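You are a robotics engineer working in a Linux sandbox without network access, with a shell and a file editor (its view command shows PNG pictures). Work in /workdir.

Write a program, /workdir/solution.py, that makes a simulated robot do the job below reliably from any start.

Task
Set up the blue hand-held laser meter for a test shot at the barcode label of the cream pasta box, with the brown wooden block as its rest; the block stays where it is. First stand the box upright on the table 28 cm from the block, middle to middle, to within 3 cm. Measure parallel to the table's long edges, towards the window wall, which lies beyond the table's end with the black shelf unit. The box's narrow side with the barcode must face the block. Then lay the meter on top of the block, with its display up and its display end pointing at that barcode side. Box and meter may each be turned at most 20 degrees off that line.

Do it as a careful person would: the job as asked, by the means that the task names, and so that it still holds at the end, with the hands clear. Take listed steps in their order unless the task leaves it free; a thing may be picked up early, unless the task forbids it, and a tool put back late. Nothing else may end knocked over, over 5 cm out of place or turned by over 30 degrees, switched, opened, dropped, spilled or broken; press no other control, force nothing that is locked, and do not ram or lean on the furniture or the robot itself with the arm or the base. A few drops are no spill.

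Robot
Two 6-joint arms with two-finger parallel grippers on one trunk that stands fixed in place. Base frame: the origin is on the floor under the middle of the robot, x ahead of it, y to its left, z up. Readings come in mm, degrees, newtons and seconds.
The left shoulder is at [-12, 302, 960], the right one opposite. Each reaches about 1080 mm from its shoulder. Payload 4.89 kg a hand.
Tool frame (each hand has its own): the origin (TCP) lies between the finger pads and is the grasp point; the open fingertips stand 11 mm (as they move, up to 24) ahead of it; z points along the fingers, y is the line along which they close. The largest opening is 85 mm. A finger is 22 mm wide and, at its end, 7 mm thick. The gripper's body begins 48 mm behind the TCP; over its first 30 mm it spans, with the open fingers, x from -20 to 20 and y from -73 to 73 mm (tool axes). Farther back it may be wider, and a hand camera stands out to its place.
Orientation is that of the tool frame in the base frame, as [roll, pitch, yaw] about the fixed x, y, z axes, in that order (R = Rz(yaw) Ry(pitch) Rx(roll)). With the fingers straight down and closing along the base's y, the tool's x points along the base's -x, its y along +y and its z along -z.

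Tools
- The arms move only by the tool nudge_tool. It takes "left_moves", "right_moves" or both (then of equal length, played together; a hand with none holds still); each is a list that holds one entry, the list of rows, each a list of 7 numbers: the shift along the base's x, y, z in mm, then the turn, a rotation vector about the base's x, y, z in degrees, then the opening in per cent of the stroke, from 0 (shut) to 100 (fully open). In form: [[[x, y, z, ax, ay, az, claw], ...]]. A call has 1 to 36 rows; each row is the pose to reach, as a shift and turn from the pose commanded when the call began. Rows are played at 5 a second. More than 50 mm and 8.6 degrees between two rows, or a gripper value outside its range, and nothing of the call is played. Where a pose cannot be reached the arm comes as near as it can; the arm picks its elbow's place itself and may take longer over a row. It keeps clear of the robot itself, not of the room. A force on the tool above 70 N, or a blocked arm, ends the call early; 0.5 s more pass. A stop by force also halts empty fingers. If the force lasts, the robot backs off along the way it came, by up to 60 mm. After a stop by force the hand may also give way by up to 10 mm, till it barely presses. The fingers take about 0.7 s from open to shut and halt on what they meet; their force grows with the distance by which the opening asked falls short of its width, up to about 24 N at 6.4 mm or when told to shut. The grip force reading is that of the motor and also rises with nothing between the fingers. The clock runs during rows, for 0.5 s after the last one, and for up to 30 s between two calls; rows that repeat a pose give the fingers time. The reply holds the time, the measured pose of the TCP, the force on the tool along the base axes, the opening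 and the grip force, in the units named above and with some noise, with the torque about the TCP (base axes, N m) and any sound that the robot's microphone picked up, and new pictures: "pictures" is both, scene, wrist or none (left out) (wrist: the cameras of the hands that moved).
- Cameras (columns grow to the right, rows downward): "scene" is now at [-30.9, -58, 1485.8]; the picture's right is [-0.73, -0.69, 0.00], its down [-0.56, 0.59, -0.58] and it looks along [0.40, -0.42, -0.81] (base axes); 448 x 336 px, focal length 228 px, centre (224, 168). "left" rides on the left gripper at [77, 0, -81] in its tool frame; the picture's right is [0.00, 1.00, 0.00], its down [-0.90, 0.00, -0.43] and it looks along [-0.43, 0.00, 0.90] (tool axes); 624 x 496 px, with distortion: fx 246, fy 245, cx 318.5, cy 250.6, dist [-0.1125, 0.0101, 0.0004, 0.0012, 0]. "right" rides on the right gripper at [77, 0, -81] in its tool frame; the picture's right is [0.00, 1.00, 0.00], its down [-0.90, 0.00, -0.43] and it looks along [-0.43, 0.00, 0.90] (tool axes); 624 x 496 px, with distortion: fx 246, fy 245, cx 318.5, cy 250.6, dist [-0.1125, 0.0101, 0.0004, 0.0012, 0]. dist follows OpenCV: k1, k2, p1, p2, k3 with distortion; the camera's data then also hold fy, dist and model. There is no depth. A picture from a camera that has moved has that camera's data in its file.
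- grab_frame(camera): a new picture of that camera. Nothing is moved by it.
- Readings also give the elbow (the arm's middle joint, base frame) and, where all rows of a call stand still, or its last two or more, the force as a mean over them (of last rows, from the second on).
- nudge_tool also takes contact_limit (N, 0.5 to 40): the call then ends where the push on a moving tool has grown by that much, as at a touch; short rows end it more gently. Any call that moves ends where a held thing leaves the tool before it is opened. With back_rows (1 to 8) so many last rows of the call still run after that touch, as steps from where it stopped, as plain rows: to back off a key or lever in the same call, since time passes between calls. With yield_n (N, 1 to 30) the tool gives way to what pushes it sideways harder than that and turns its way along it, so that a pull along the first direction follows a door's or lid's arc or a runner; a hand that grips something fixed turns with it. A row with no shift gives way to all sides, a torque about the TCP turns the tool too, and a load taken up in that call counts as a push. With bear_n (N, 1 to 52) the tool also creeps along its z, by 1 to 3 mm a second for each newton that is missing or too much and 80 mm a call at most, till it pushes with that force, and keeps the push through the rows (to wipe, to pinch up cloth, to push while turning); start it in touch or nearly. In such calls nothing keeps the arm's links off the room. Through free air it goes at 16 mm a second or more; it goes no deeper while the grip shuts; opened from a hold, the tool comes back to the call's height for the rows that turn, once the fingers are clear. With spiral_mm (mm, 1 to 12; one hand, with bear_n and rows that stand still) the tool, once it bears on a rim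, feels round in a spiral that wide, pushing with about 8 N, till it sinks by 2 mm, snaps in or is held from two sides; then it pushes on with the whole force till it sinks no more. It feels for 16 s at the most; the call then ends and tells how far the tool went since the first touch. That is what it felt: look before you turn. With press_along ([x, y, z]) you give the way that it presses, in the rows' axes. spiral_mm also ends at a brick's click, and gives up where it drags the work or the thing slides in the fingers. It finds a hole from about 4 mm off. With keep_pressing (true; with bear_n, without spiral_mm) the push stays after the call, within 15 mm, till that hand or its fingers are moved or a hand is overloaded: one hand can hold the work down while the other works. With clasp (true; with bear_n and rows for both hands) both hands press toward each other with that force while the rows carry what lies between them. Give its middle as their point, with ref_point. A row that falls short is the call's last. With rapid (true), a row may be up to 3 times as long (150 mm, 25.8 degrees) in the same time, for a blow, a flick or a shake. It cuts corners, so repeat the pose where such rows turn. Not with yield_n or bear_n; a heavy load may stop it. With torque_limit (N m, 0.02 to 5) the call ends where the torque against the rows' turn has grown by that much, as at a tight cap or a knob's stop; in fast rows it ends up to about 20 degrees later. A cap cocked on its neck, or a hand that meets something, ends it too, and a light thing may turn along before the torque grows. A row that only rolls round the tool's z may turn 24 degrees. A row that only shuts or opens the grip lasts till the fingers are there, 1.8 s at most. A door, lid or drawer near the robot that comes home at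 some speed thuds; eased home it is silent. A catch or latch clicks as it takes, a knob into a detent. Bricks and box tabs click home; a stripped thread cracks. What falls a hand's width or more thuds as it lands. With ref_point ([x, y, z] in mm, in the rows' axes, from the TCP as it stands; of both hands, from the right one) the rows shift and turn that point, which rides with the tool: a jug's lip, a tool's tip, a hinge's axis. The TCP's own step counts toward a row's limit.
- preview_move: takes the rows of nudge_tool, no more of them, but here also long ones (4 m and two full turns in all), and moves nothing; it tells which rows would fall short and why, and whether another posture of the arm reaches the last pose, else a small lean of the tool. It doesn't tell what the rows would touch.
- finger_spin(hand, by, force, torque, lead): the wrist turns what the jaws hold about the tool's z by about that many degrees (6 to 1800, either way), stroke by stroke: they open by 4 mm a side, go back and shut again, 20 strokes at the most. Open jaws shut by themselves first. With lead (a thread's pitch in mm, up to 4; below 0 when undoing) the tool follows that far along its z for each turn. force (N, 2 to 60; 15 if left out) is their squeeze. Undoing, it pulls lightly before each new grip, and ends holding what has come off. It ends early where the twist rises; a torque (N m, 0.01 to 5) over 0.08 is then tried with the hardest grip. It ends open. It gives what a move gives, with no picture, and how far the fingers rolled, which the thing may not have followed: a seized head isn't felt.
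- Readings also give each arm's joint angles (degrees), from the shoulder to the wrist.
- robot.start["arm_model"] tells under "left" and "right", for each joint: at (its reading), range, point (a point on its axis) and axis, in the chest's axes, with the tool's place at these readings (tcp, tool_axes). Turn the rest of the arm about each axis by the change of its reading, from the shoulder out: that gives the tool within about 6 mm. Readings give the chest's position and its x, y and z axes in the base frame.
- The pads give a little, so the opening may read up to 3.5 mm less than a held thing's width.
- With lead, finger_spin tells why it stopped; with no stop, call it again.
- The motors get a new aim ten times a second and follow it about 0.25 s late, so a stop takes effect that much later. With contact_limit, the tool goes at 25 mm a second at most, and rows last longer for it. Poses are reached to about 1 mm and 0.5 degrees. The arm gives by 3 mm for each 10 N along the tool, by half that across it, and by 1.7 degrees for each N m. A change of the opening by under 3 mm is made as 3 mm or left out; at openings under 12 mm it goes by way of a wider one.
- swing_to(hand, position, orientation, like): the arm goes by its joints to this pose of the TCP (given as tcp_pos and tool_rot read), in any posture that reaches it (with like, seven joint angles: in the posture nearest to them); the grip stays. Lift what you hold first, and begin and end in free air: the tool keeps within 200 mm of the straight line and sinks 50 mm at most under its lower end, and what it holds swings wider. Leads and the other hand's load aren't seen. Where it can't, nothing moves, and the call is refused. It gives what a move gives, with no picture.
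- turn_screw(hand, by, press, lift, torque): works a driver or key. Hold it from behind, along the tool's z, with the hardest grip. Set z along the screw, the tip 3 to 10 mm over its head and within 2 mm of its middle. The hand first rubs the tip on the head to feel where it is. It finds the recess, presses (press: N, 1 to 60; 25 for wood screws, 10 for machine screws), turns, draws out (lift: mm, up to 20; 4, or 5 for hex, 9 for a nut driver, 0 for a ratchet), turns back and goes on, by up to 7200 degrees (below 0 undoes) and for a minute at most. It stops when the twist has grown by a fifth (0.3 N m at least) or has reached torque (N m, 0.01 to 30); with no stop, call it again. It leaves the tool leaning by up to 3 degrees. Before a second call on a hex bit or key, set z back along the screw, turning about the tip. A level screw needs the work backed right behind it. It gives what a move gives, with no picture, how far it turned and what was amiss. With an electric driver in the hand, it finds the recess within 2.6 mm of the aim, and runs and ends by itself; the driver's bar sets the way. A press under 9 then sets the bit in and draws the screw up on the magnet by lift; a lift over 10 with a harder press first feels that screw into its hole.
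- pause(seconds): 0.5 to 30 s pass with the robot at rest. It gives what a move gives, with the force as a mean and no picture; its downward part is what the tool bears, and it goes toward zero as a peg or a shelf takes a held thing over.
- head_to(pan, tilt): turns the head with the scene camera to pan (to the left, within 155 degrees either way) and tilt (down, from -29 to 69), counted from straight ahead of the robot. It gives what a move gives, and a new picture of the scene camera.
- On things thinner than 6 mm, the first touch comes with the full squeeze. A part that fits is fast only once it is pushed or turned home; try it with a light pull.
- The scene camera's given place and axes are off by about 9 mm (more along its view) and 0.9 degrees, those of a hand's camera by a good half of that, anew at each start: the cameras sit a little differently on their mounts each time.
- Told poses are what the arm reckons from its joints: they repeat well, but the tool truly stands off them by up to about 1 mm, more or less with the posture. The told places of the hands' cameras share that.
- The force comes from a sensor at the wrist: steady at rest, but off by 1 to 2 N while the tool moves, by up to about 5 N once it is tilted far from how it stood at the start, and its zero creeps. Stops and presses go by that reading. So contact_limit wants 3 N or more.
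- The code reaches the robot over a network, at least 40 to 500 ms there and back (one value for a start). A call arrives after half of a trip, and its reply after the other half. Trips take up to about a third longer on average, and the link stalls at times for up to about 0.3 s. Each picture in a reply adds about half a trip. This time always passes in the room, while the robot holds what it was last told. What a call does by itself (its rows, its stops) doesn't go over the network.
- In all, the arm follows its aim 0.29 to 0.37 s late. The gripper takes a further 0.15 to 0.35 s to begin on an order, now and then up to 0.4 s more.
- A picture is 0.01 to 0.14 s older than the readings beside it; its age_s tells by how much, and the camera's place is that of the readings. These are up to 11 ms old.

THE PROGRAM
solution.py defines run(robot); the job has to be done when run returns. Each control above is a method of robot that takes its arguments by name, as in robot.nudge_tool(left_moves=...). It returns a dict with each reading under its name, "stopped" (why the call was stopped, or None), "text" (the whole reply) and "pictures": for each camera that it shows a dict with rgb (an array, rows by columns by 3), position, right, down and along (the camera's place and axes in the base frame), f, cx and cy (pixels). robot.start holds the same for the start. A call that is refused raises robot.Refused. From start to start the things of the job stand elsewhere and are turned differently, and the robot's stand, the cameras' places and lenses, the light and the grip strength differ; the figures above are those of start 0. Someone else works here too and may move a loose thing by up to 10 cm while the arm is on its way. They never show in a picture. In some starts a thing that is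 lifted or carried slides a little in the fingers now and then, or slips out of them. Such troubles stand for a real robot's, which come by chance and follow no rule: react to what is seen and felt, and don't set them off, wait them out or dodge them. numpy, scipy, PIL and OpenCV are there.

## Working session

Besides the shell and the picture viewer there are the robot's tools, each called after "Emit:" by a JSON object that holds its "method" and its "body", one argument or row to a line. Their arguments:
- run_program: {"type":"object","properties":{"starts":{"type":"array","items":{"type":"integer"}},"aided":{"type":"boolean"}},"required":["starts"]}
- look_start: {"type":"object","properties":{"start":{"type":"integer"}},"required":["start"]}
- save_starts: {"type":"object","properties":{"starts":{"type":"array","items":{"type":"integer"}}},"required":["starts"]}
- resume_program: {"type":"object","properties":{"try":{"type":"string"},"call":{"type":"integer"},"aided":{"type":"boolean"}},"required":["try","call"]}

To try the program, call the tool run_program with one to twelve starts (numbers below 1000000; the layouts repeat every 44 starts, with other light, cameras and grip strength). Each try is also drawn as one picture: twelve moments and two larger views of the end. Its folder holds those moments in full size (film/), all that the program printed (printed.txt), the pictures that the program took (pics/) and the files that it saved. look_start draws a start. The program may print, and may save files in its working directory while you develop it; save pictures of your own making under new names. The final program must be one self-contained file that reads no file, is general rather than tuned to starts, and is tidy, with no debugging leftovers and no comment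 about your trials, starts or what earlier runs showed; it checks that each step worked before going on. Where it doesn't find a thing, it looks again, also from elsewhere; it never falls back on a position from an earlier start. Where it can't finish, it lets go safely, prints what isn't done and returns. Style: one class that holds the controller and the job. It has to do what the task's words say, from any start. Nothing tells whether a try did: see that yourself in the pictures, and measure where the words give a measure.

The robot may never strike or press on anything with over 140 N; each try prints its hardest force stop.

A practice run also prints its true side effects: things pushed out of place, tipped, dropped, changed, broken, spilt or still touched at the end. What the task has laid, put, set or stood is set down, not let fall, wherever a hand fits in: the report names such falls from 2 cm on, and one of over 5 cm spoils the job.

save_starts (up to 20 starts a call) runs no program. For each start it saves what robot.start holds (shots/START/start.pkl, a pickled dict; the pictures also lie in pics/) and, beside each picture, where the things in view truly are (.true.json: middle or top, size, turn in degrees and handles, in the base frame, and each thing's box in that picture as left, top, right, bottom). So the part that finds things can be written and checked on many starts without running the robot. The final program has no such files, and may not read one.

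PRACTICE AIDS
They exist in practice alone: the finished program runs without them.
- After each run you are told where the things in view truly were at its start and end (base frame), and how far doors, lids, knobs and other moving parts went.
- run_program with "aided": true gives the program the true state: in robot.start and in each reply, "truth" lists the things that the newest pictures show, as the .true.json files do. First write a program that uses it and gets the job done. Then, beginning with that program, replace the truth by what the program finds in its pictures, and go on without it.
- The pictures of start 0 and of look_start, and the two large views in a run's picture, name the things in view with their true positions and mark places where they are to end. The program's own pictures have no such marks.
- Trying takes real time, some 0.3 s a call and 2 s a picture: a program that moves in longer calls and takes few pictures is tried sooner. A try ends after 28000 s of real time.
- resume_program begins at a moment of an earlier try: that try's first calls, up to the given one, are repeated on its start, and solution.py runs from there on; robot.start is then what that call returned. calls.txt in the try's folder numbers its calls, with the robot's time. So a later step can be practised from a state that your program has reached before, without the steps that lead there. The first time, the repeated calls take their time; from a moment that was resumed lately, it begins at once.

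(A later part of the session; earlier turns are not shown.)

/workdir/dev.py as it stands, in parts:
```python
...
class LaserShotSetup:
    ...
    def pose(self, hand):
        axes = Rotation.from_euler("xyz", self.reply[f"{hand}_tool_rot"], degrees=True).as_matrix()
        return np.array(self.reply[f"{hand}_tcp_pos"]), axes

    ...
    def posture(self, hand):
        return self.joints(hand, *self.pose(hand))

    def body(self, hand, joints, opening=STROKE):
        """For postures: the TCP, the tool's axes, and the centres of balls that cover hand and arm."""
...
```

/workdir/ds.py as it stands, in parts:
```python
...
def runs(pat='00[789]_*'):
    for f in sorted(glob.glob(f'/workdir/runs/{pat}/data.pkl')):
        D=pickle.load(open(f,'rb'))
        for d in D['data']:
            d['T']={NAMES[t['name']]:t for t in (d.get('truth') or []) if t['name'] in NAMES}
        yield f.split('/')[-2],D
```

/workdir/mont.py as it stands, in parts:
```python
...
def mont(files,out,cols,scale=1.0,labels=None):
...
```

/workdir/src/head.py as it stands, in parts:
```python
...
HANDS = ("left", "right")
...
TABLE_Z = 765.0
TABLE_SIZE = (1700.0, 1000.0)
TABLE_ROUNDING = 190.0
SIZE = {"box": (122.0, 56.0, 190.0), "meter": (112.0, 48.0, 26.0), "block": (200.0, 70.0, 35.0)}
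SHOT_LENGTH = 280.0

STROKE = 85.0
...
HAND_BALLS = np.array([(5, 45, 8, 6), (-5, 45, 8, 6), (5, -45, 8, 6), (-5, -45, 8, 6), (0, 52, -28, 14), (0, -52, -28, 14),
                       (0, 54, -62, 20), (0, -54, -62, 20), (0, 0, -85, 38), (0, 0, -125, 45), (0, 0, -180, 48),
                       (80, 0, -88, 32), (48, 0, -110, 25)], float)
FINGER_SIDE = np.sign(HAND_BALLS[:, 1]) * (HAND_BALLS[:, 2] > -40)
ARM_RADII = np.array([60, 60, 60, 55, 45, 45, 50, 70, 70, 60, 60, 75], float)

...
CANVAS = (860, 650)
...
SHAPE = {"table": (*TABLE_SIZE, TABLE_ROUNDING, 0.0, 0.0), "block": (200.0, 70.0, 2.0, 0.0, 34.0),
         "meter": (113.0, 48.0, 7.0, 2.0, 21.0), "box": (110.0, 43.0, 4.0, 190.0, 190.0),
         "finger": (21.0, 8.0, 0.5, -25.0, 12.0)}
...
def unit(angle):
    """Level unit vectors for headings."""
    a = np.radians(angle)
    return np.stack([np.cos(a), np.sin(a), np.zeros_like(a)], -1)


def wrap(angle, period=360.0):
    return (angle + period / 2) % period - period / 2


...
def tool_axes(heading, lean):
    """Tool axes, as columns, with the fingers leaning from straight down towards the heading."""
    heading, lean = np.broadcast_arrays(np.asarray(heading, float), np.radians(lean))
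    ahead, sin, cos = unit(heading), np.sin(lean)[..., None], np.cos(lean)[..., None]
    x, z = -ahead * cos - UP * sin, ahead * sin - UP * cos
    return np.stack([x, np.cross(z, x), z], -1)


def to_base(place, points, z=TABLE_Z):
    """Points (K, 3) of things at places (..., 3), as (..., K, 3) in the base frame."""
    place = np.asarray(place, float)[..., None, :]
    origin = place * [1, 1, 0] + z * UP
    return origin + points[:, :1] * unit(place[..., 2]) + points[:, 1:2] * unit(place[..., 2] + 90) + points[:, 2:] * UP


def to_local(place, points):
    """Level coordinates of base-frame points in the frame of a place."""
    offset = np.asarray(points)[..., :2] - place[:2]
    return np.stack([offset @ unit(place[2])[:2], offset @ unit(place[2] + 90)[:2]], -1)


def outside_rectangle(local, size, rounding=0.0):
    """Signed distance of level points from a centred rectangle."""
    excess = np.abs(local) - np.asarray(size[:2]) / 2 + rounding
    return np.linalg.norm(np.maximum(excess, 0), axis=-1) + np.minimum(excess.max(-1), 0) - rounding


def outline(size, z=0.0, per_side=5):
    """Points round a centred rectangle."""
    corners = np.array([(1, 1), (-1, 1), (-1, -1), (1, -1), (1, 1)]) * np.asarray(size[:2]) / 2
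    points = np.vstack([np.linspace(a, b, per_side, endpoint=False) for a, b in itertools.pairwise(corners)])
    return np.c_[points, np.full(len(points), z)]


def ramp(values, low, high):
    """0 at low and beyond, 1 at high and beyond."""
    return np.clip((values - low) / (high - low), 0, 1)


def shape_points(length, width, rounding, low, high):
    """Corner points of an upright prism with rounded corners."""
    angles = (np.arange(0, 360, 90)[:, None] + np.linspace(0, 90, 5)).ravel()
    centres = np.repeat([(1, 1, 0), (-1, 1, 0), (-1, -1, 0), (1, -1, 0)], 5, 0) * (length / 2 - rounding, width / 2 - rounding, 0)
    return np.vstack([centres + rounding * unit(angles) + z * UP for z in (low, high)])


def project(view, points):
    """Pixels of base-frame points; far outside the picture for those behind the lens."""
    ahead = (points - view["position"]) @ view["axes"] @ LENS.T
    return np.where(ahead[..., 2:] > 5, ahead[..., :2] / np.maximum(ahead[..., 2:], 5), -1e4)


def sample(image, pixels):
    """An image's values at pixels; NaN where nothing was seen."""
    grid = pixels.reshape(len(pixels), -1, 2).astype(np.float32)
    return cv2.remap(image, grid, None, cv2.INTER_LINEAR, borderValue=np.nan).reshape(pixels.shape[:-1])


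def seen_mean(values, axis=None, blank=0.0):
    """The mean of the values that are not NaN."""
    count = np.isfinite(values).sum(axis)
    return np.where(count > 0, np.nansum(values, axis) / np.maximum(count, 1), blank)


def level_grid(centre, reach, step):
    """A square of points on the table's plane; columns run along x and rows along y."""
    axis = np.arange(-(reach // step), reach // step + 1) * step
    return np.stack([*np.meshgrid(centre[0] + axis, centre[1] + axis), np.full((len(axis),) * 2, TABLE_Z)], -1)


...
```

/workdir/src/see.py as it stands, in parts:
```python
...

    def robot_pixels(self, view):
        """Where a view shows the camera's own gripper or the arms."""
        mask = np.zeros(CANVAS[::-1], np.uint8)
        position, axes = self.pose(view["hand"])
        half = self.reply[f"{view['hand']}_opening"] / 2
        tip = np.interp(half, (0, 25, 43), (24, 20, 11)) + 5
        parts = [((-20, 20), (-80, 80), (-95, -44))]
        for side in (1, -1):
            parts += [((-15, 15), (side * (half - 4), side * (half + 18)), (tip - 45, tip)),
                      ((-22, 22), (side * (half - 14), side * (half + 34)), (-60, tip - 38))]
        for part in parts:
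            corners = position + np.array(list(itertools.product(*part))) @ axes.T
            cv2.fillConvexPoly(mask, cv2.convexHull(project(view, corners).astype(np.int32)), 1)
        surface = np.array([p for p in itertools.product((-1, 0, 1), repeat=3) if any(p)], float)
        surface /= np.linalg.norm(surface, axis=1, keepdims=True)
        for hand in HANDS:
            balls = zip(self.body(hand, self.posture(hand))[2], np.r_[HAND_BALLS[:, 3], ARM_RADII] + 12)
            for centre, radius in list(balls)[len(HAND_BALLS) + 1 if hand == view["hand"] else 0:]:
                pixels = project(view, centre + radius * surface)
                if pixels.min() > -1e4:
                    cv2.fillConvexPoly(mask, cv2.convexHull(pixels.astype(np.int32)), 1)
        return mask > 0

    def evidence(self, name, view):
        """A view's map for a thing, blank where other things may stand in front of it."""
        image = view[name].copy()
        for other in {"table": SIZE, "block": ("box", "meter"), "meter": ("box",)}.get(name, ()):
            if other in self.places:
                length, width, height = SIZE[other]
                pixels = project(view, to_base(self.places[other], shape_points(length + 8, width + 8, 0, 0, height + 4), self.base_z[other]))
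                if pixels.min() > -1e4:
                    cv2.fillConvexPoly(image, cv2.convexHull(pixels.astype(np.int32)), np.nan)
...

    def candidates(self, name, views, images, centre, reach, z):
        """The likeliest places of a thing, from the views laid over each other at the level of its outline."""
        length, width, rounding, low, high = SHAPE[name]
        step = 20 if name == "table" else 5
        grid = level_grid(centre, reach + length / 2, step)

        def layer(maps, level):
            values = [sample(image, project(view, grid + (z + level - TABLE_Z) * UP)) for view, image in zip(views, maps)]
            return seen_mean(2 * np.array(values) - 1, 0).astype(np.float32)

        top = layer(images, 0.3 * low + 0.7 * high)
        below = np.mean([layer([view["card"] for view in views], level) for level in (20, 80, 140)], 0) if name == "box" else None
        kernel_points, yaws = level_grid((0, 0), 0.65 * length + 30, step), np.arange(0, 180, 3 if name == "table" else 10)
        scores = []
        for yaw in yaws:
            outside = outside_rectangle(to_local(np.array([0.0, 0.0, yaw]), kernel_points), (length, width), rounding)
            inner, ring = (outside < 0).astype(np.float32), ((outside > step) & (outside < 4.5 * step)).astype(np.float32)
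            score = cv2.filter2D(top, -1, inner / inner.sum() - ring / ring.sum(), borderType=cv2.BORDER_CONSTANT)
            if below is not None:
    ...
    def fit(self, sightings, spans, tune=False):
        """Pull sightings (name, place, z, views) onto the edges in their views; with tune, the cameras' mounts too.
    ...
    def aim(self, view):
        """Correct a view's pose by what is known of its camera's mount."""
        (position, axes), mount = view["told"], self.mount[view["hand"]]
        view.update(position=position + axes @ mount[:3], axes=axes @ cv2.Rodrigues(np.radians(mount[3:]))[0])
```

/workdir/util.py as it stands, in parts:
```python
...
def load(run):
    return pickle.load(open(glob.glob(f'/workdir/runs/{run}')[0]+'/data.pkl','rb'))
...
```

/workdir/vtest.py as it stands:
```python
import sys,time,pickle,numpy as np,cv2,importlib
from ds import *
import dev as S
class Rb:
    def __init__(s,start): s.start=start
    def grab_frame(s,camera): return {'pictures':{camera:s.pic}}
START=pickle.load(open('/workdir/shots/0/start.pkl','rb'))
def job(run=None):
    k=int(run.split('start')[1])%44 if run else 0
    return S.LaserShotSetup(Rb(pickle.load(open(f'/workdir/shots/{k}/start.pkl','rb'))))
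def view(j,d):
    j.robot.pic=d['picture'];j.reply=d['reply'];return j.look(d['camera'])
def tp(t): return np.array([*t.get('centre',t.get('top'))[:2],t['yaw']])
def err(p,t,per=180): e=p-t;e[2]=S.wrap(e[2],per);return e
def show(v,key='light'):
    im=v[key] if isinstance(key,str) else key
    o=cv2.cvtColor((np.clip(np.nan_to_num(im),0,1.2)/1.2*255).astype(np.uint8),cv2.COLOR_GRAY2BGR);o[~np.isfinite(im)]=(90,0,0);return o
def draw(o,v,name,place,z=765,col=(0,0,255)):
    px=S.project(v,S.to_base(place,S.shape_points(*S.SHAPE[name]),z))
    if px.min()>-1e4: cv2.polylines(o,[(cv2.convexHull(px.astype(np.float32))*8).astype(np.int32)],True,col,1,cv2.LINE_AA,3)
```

View /workdir/v/s.png

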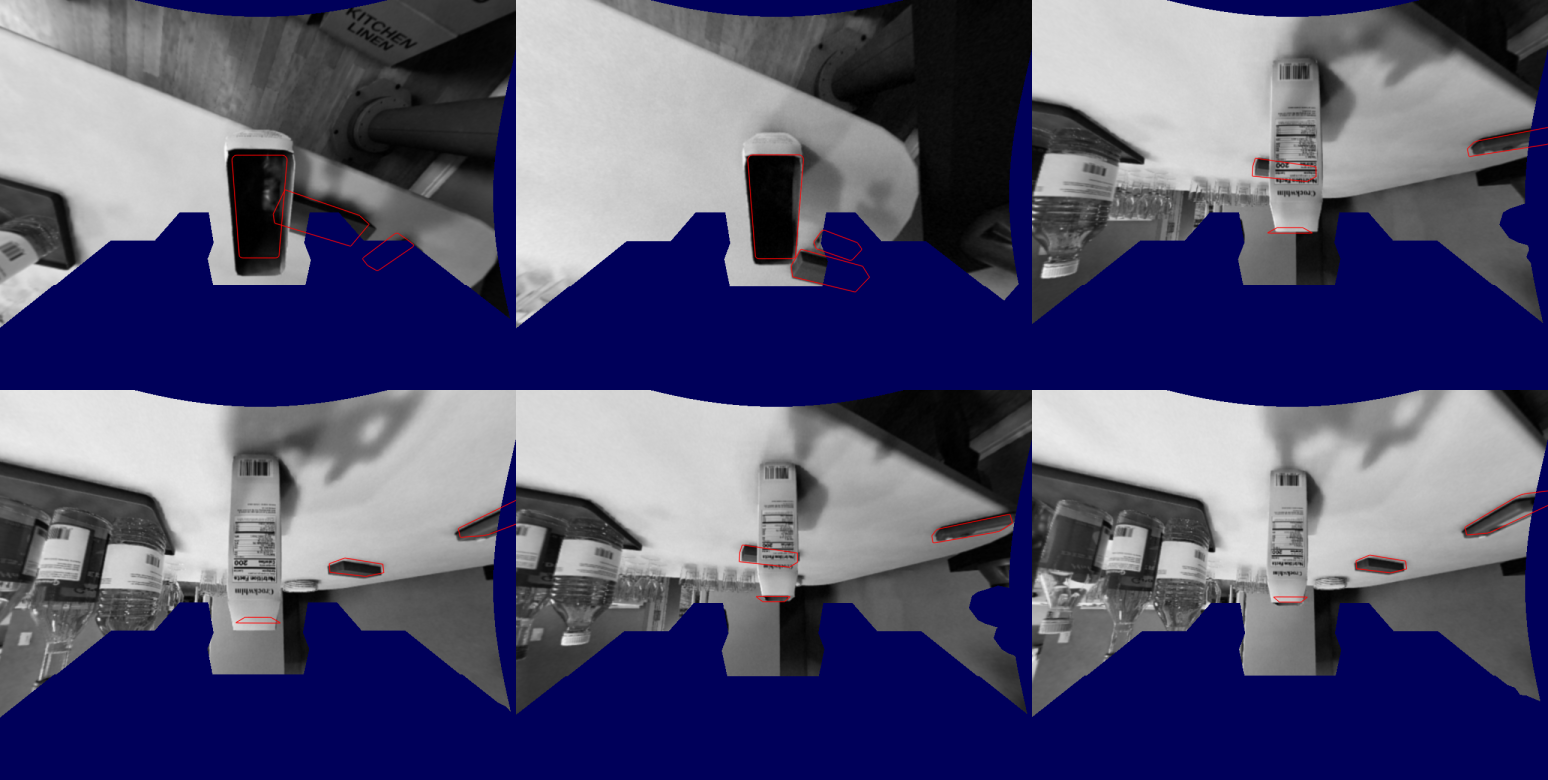

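```bash
cd /workdir; python3 - <<'E'
s=open('src/see.py').read()
a=s.index('    def robot_pixels');b=s.index('    def candidates')
s=s[:a]+'''    def robot_pixels(self, view):
        """Where a view shows the camera's own gripper or the arms."""
        mask = np.zeros(CANVAS[::-1], np.uint8)
        position, axes = self.pose(view["hand"])
        half = self.reply[f"{view['hand']}_opening"] / 2
        tip = np.interp(half, (0, 25, 43), (24, 20, 11)) + 4
        parts = [((-20, 20), (-80, 80), (-72, -46))]
        for side in (1, -1):
            parts += [((-14, 14), (side * (half - 3), side * (half + 16)), (tip - 45, tip)),
                      ((-20, 20), (side * (half - 12), side * (half + 34)), (-60, tip - 38))]
        for part in parts:
            paint(mask, view, position + np.array(list(itertools.product(*part))) @ axes.T, 1)
        surface = np.array([p for p in itertools.product((-1, 0, 1), repeat=3) if any(p)], float)
        surface /= np.linalg.norm(surface, axis=1, keepdims=True)
        for hand in HANDS:
            balls = list(zip(self.body(hand, self.posture(hand))[2], BALL_RADII + 12))
            for centre, radius in balls[len(HAND_BALLS) + 1 if hand == view["hand"] else 0:]:
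                paint(mask, view, centre + radius * surface, 1)
        return mask > 0

    def evidence(self, name, view):
        """A view's map for a thing, blank where other things may stand in front of it."""
        image = view[name].copy()
        for other in {"table": SIZE, "block": ("box", "meter"), "meter": ("box",)}.get(name, ()):
            if other in self.places:
                length, width, height = SIZE[other]
                corners = shape_points(length + 6, width + 6, 0, 0, height + 2)
                paint(image, view, to_base(self.places[other], corners, self.base_z[other]), np.nan)
        return image

'''+s[b:]
open('src/see.py','w').write(s)
s=open('src/head.py').read()
s=s.replace('''def seen_mean(''','''def paint(image, view, points, value):
    """Fill what the hull of base-frame points covers in a view."""
    pixels = project(view, points)
    pixels = pixels[pixels[:, 0] != -1e4]
    if len(pixels) > 2:
        cv2.fillConvexPoly(image, cv2.convexHull(np.clip(pixels, -3e4, 3e4).astype(np.int32)), value)


def seen_mean(''')
s=s.replace("ARM_RADII = np.array([60, 60, 60, 55, 45, 45, 50, 70, 70, 60, 60, 75], float)","BALL_RADII = np.r_[HAND_BALLS[:, 3], 60, 60, 60, 55, 45, 45, 50, 70, 70, 60, 60, 75]")
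open('src/head.py','w').write(s)
s=open('src/arm.py').read()
s=s.replace("np.r_[HAND_BALLS[:, 3], ARM_RADII]","BALL_RADII")
open('src/arm.py','w').write(s)
E
cat src/head.py src/arm.py src/see.py > dev.py; python3 t4.py | grep tuned; cat >> vtest.py <<'E'
def calibrated(r,D):
    j=job(r);ds=[d for d in D['data'] if d['camera']!='scene' and d['tag'].startswith(('survey','ends'))]
    vs=[view(j,d) for d in ds];T={}
    for d in ds: T.update(d['T'])
    P={n:tp(T[n]) for n in T};P['table'][:2]+=(S.unit(P['table'][2])*15+S.unit(P['table'][2]+90)*10)[:2]
    j.table=P['table'][:3];j.places={n:P[n][:3] for n in S.SIZE}
    import os
    f=f'/workdir/v/cal_{r}.pkl'
    if os.path.exists(f): j.mount=pickle.load(open(f,'rb'));return j
    fingers=[('finger',np.array([0,s*S.FINGER_Y,0]),0.,[v['grip'] for v in vs]) for s in(1,-1)]
    j.fit(fingers,(30,16,8),True)
    for v in vs: j.aim(v)
    j.fit([(n,P[n],765.,vs) for n in P]+fingers,(10,5,3),True)
    pickle.dump(j.mount,open(f,'wb'))
    return j
E
cat > t7.py <<'E'
from vtest import *
from mont import mont
ims=[];lab=[]
for r,D in runs('00[89]*'):
    j=calibrated(r,D)
    for d in D['data']:
        if d['camera']=='scene' or 'box' not in d['T'] or d['held']: continue
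        pl=tp(d['T']['box']);v=None
        for s in(1,-1):
            n=S.unit(pl[2])*s;c=np.r_[pl[:2],765+80]+61*n;to=d['picture']['position']-c;dist=np.linalg.norm(to)
            if to@n/dist>.5 and dist<620:
                v=v or view(j,d)
                y,z=np.meshgrid(np.arange(-40,40.),np.arange(200,-10,-1.));P=S.to_base(pl+[0,0,90-90*s],np.c_[np.full(y.size,61),y.ravel(),z.ravel()]).reshape(*y.shape,3)
                L=S.sample(v['light'],S.project(v,P))
                if np.isfinite(L[40:]).mean()>.9: ims.append(show(None,L/np.nanpercentile(L[30:190,15:65],90)));lab.append(f'{s:+d} {dist:.0f}')
print(len(ims));mont(ims[:48],'v/s.png',16,1.5,lab)
E
python3 t7.py
```

```text
     tuned bor[128.3 -17.5 -26.7]q0.21 mel[0.1 1.3 0.5]q1.00 bll[-1.3  0.1  0.1]q0.82
     tuned bor[ 0.4 -0.9  0.2]q0.95 mer[-0.7 -0.9 -0.5]q1.00 blr[-0.1  0.6  0. ]q0.99
     tuned bor[-1.9  0.7  0.1]q0.83 mel[ 0.1 -0.   0.4]q1.00 bll[-0.1  0.7  0.3]q0.82
     tuned bol[ 0.7 -1.8  0. ]q0.86 mel[ 1.4 -0.1  0.4]q1.00 bll[-0.6  2.9 -0.2]q1.00 mel[ 0.7  0.7 -0.1]q1.00 bll[-1.4  2.9 -0. ]q0.99
     tuned bor[-0.3 -1.1  0.5]q0.94
     tuned bol[-0.   0.9 -0.3]q0.90 mel[ 0.2  1.9 -0.5]q0.95 bll[ 0.3 -1.2 -0.5]q1.00
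     tuned bol[-0.2 -0.9 -0.4]q0.90 mel[-0.4  0.2 -0.1]q1.00 bll[ 0.7 -1.1 -0. ]q0.87
     tuned bor[-0.5 -0.9  0.2]q0.95
     tuned bor[-8.1 -8.5  8.3]q0.09 mel[-0.8 -0.5  0.4]q1.00 bll[ 0.2  0.6 -1.1]q0.59
     tuned bor[ 0.7 -1.2  0.2]q0.91 mel[-0.7  0.8 -0.5]q1.00 bll[ 1.4 -0.7  0.4]q0.66
     tuned bor[-0.8 -1.1  0.1]q0.91 bol[-5.7  0.9  0.5]q0.78 mel[2.5 1.8 0.4]q1.00 bll[0. 0. 0.]q0.00 mel[2.1 0.3 0.1]q1.00
21
```

View /workdir/v/s.png

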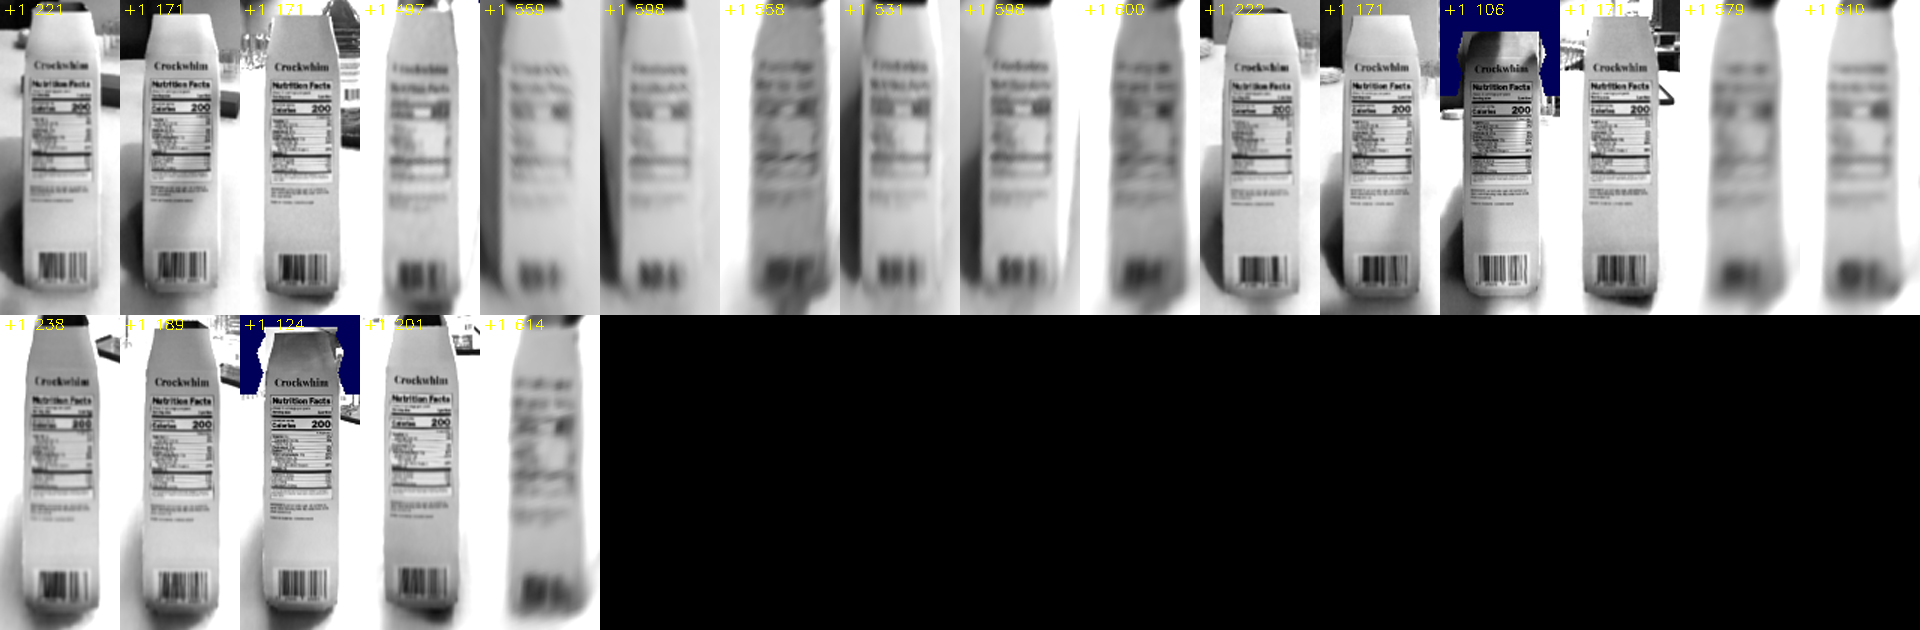

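```bash
cd /workdir; cat > src/find.py <<'E'

    def locate(self, name, views, anywhere=False):
        """Find a thing in the views, near its last place or anywhere on the table, and note it. Tells whether that worked."""
        last = self.places.get(name)
        centre, reach = (self.table, TABLE_SIZE[0] / 2) if anywhere else (last, 170)
        levels = [TABLE_Z]
        if name == "meter" and "block" in self.places and np.linalg.norm((centre - self.places["block"])[:2]) < reach + 100:
            levels.append(BLOCK_TOP)
        best, best_score = None, 0.6
        for z in levels:
            guesses = self.candidates(name, views, centre, reach, z)
            for guess in guesses if anywhere else [last, *guesses]:
                place, share, seen = self.fit([(name, guess, z, views)], (16, 8, 4, 3))[0]
                score = share * ramp(seen, -1.5, 1.0)
                if score > best_score and self.plausible(name, views, place, z):
                    best, best_score = (place, z), score
        if best is None:
            return False
        place, self.base_z[name] = best
        if name == "meter":
            place[2] += 180 * (self.button_sign(views, *best) < 0)
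        elif last is not None:
            place[2] = last[2] + wrap(place[2] - last[2], 180)
        self.places[name] = place
        return True

    def plausible(self, name, views, place, z):
        """Whether a fitted outline is seen broadly enough, is filled as the thing is, and has something to rest on."""
        length, width, _, _, high = SHAPE[name]
        inner = to_base(place, np.vstack([outline((length * k, width * k), high) for k in (0.5, 0.85)]), z)
        pixels = [project(view, inner) for view in views]
        fill = seen_mean(np.array([sample(self.evidence(name, view), p) for view, p in zip(views, pixels)]))
        if fill < 0.4 or max(min(cv2.minAreaRect(p.astype(np.float32))[1]) for p in pixels) < 8:
            return False
        if name != "meter":
            return True
        over_block = "block" in self.places and outside_rectangle(to_local(self.places["block"], place), SIZE["block"]) < 0
        return over_block == (z > TABLE_Z) and abs(self.button_sign(views, place, z)) > 0.3

    @staticmethod
    def button_sign(views, place, z):
        """Near 1 where the meter's red button lies behind its middle, as it does when the yaw is that of the display end."""
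        spot = outline((6, 6), SIZE["meter"][2] + 5, 2)
        behind, ahead = (seen_mean(np.array([sample(view["red"], project(view, to_base(place, spot + (x, 0, 0), z))) for view in views]))
                         for x in (-BUTTON_OFFSET, BUTTON_OFFSET))
        return behind - ahead

    def read_side(self, view):
        """For the box's narrow side towards the camera: its yaw, whether a barcode is at its foot, and a label above that."""
        place = self.places["box"]
        yaw = place[2] + 180 * (to_local(place, view["position"])[0] < 0)
        across, up = np.meshgrid(np.arange(-22, 23), np.arange(150))
        face = np.c_[np.full(up.size, SIZE["box"][0] / 2), across.ravel(), up.ravel()]
        light = sample(view["light"], project(view, to_base(np.r_[place[:2], yaw], face)).reshape(*up.shape, 2))
        towards = view["position"] - to_base(np.r_[place[:2], yaw], face[:1])[0]
        if np.isnan(light[:125]).any() or towards @ unit(yaw) < 0.3 * np.linalg.norm(towards):
            return yaw, False, False
        ink = (1 - light[:125] / (cv2.morphologyEx(light[:125], cv2.MORPH_CLOSE, np.ones((27, 9))) + 1e-3))[:, 8:-8]
        blank, barcode, label = ink[38:54].mean(), ink[14:30].mean(), ink[82:122].mean()
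        self.dbg = (round(float(blank), 2), round(float(barcode), 2), round(float(label), 2))
        return yaw, barcode - blank > 0.13, label - blank > 0.2 * (barcode - blank)

    @staticmethod
    def contrast_towards(view, heading):
        """How far the brightest outshines the darkest near the horizon: much at a window over a black shelf, little on a bare wall."""
        bearings, leans = np.meshgrid(heading + np.linspace(-16, 16, 60), np.linspace(72, 100, 60))
        light = sample(view["light"], project(view, view["position"] + 1000 * tool_axes(bearings, leans)[..., 2]))
        if np.isfinite(light).mean() < 0.3:
            return np.nan
        return np.ptp(np.log(np.nanpercentile(light, (3, 97)) + 0.05))

    def map_room(self, views):
        """Note where the table is bare, and from that how far each spot is from its edge and from other things on it."""
        grid = level_grid(self.table, ROOM_REACH, ROOM_STEP)
        bare = np.zeros(grid.shape[:2], bool)
        for view in views:
            light = np.log(view["light"] + 0.05)
            rough = np.abs(cv2.GaussianBlur(light, (0, 0), 0.8) - cv2.GaussianBlur(light, (0, 0), 2.0)) > 0.012
            clean = (view["table"] > 0.5) & (cv2.blur(rough.astype(np.float32), (15, 15)) < 0.06)
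            bare |= (sample(clean.astype(np.float32), project(view, grid)) > 0.5) & (np.linalg.norm(grid - view["position"], axis=-1) < 900)
        for name, place in self.places.items():
            bare |= outside_rectangle(to_local(place, grid), SIZE[name]) < 60
        inside = -outside_rectangle(to_local(self.table, grid), TABLE_SIZE, TABLE_ROUNDING)
        bare = cv2.morphologyEx((bare | (inside < 40)).astype(np.uint8), cv2.MORPH_CLOSE, np.ones((4, 4)))
        bare = cv2.morphologyEx(bare, cv2.MORPH_OPEN, np.ones((9, 9)))
        clear = cv2.distanceTransform(bare, cv2.DIST_L2, 5) * ROOM_STEP
        self.room = {"corner": grid[0, 0, :2], "tall": clear, "flat": np.minimum(clear, inside)}

    def room_at(self, kind, points):
        cells = np.clip(np.rint((points[..., :2] - self.room["corner"]) / ROOM_STEP), 0, len(self.room[kind]) - 1).astype(int)
        return self.room[kind][cells[..., 1], cells[..., 0]]
E
python3 - <<'E'
s=open('/workdir/src/see.py').read()
s=s.replace("def candidates(self, name, views, images, centre, reach, z):","def candidates(self, name, views, centre, reach, z):")
s=s.replace("top = layer(images, 0.3 * low + 0.7 * high)","top = layer([self.evidence(name, view) for view in views], 0.3 * low + 0.7 * high)")
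open('/workdir/src/see.py','w').write(s)
s=open('/workdir/src/head.py').read()
s=s.replace("SHOT_LENGTH = 280.0\n","BLOCK_TOP = TABLE_Z + SIZE[\"block\"][2]\nBUTTON_OFFSET = 12.0\nSHOT_LENGTH = 280.0\nROOM_REACH, ROOM_STEP = 1100, 10\n")
open('/workdir/src/head.py','w').write(s)
E
cat src/head.py src/arm.py src/see.py src/find.py > dev.py; cat > t8.py <<'E'
from vtest import *
from mont import mont
ims=[]
for r,D in runs('009*'):
    j=calibrated(r,D);ds=[d for d in D['data'] if d['camera']!='scene' and d['tag'].startswith(('survey','ends'))];vs=[view(j,d) for d in ds]
    print(r,[round(j.contrast_towards(v,j.table[2]+k),2) for v,k in zip(vs[4:6],(0,180))],end=' ')
    for d in D['data']:
        if d['camera']!='scene' and 'box' in d['T'] and not d['held']:
            j.places['box']=tp(d['T']['box']);j.dbg=None;y,b,l=j.read_side(view(j,d))
            if j.dbg: print(int(S.wrap(y-j.places['box'][2])),int(b),int(l),j.dbg,end=';')
    print()
    T={}
    for d in ds: T.update(d['T'])
    j.places={n:tp(T[n]) for n in S.SIZE}
    j.map_room(vs[:6])
    g=S.level_grid(j.table,1100,4)
    m=S.seen_mean(np.array([S.sample(v['light'],S.project(v,g)) for v in vs[:4]]),0).astype(np.float32);o=show(None,m)
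    o[j.room_at('tall',g)<1,0]=0;o[(j.room_at('flat',g)<1),1]//=2
    ims.append(o[40:-40,80:-80])
mont(ims,'v/s.png',5,1)
E
python3 t8.py
```

```text
009_start0 [np.float64(0.83), np.float64(2.44)] -180 0 0 (0.0, 0.09, 0.0);0 1 1 (0.01, 0.18, 0.11);
009_start1 [np.float64(1.05), np.float64(1.97)] -180 0 0 (0.0, 0.1, 0.01);0 1 1 (0.0, 0.14, 0.04);
009_start11 [np.float64(0.85), np.float64(1.78)] 0 1 1 (0.0, 0.2, 0.06);0 1 1 (0.0, 0.18, 0.04);0 1 1 (0.0, 0.25, 0.07);0 1 1 (0.01, 0.25, 0.1);
009_start13 [np.float64(0.5), np.float64(2.26)] -180 1 0 (0.0, 0.17, 0.01);
009_start18 [np.float64(1.02), np.float64(2.43)] 0 1 1 (0.0, 0.31, 0.08);0 1 1 (0.0, 0.32, 0.1);
009_start19 [np.float64(0.76), np.float64(2.26)] 0 1 1 (0.01, 0.32, 0.09);
009_start25 [np.float64(0.69), np.float64(2.29)] 
009_start3 [np.float64(0.95), np.float64(2.77)] -180 0 0 (0.0, 0.05, 0.0);0 1 1 (0.0, 0.16, 0.04);0 1 1 (0.01, 0.41, 0.15);0 1 1 (0.01, 0.39, 0.19);0 1 1 (0.02, 0.4, 0.24);0 1 1 (0.01, 0.35, 0.2);0 1 1 (0.0, 0.29, 0.08);
009_start30 [np.float64(0.53), np.float64(2.17)] -180 0 0 (0.0, 0.11, 0.0);0 1 1 (0.0, 0.3, 0.09);
009_start33 [np.float64(1.06), np.float64(2.46)] -180 1 0 (0.0, 0.14, 0.0);0 1 1 (0.0, 0.2, 0.05);0 1 1 (0.01, 0.31, 0.15);0 1 1 (0.01, 0.3, 0.18);0 1 1 (0.01, 0.33, 0.22);0 1 1 (0.01, 0.3, 0.18);0 1 1 (0.0, 0.33, 0.1);
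```

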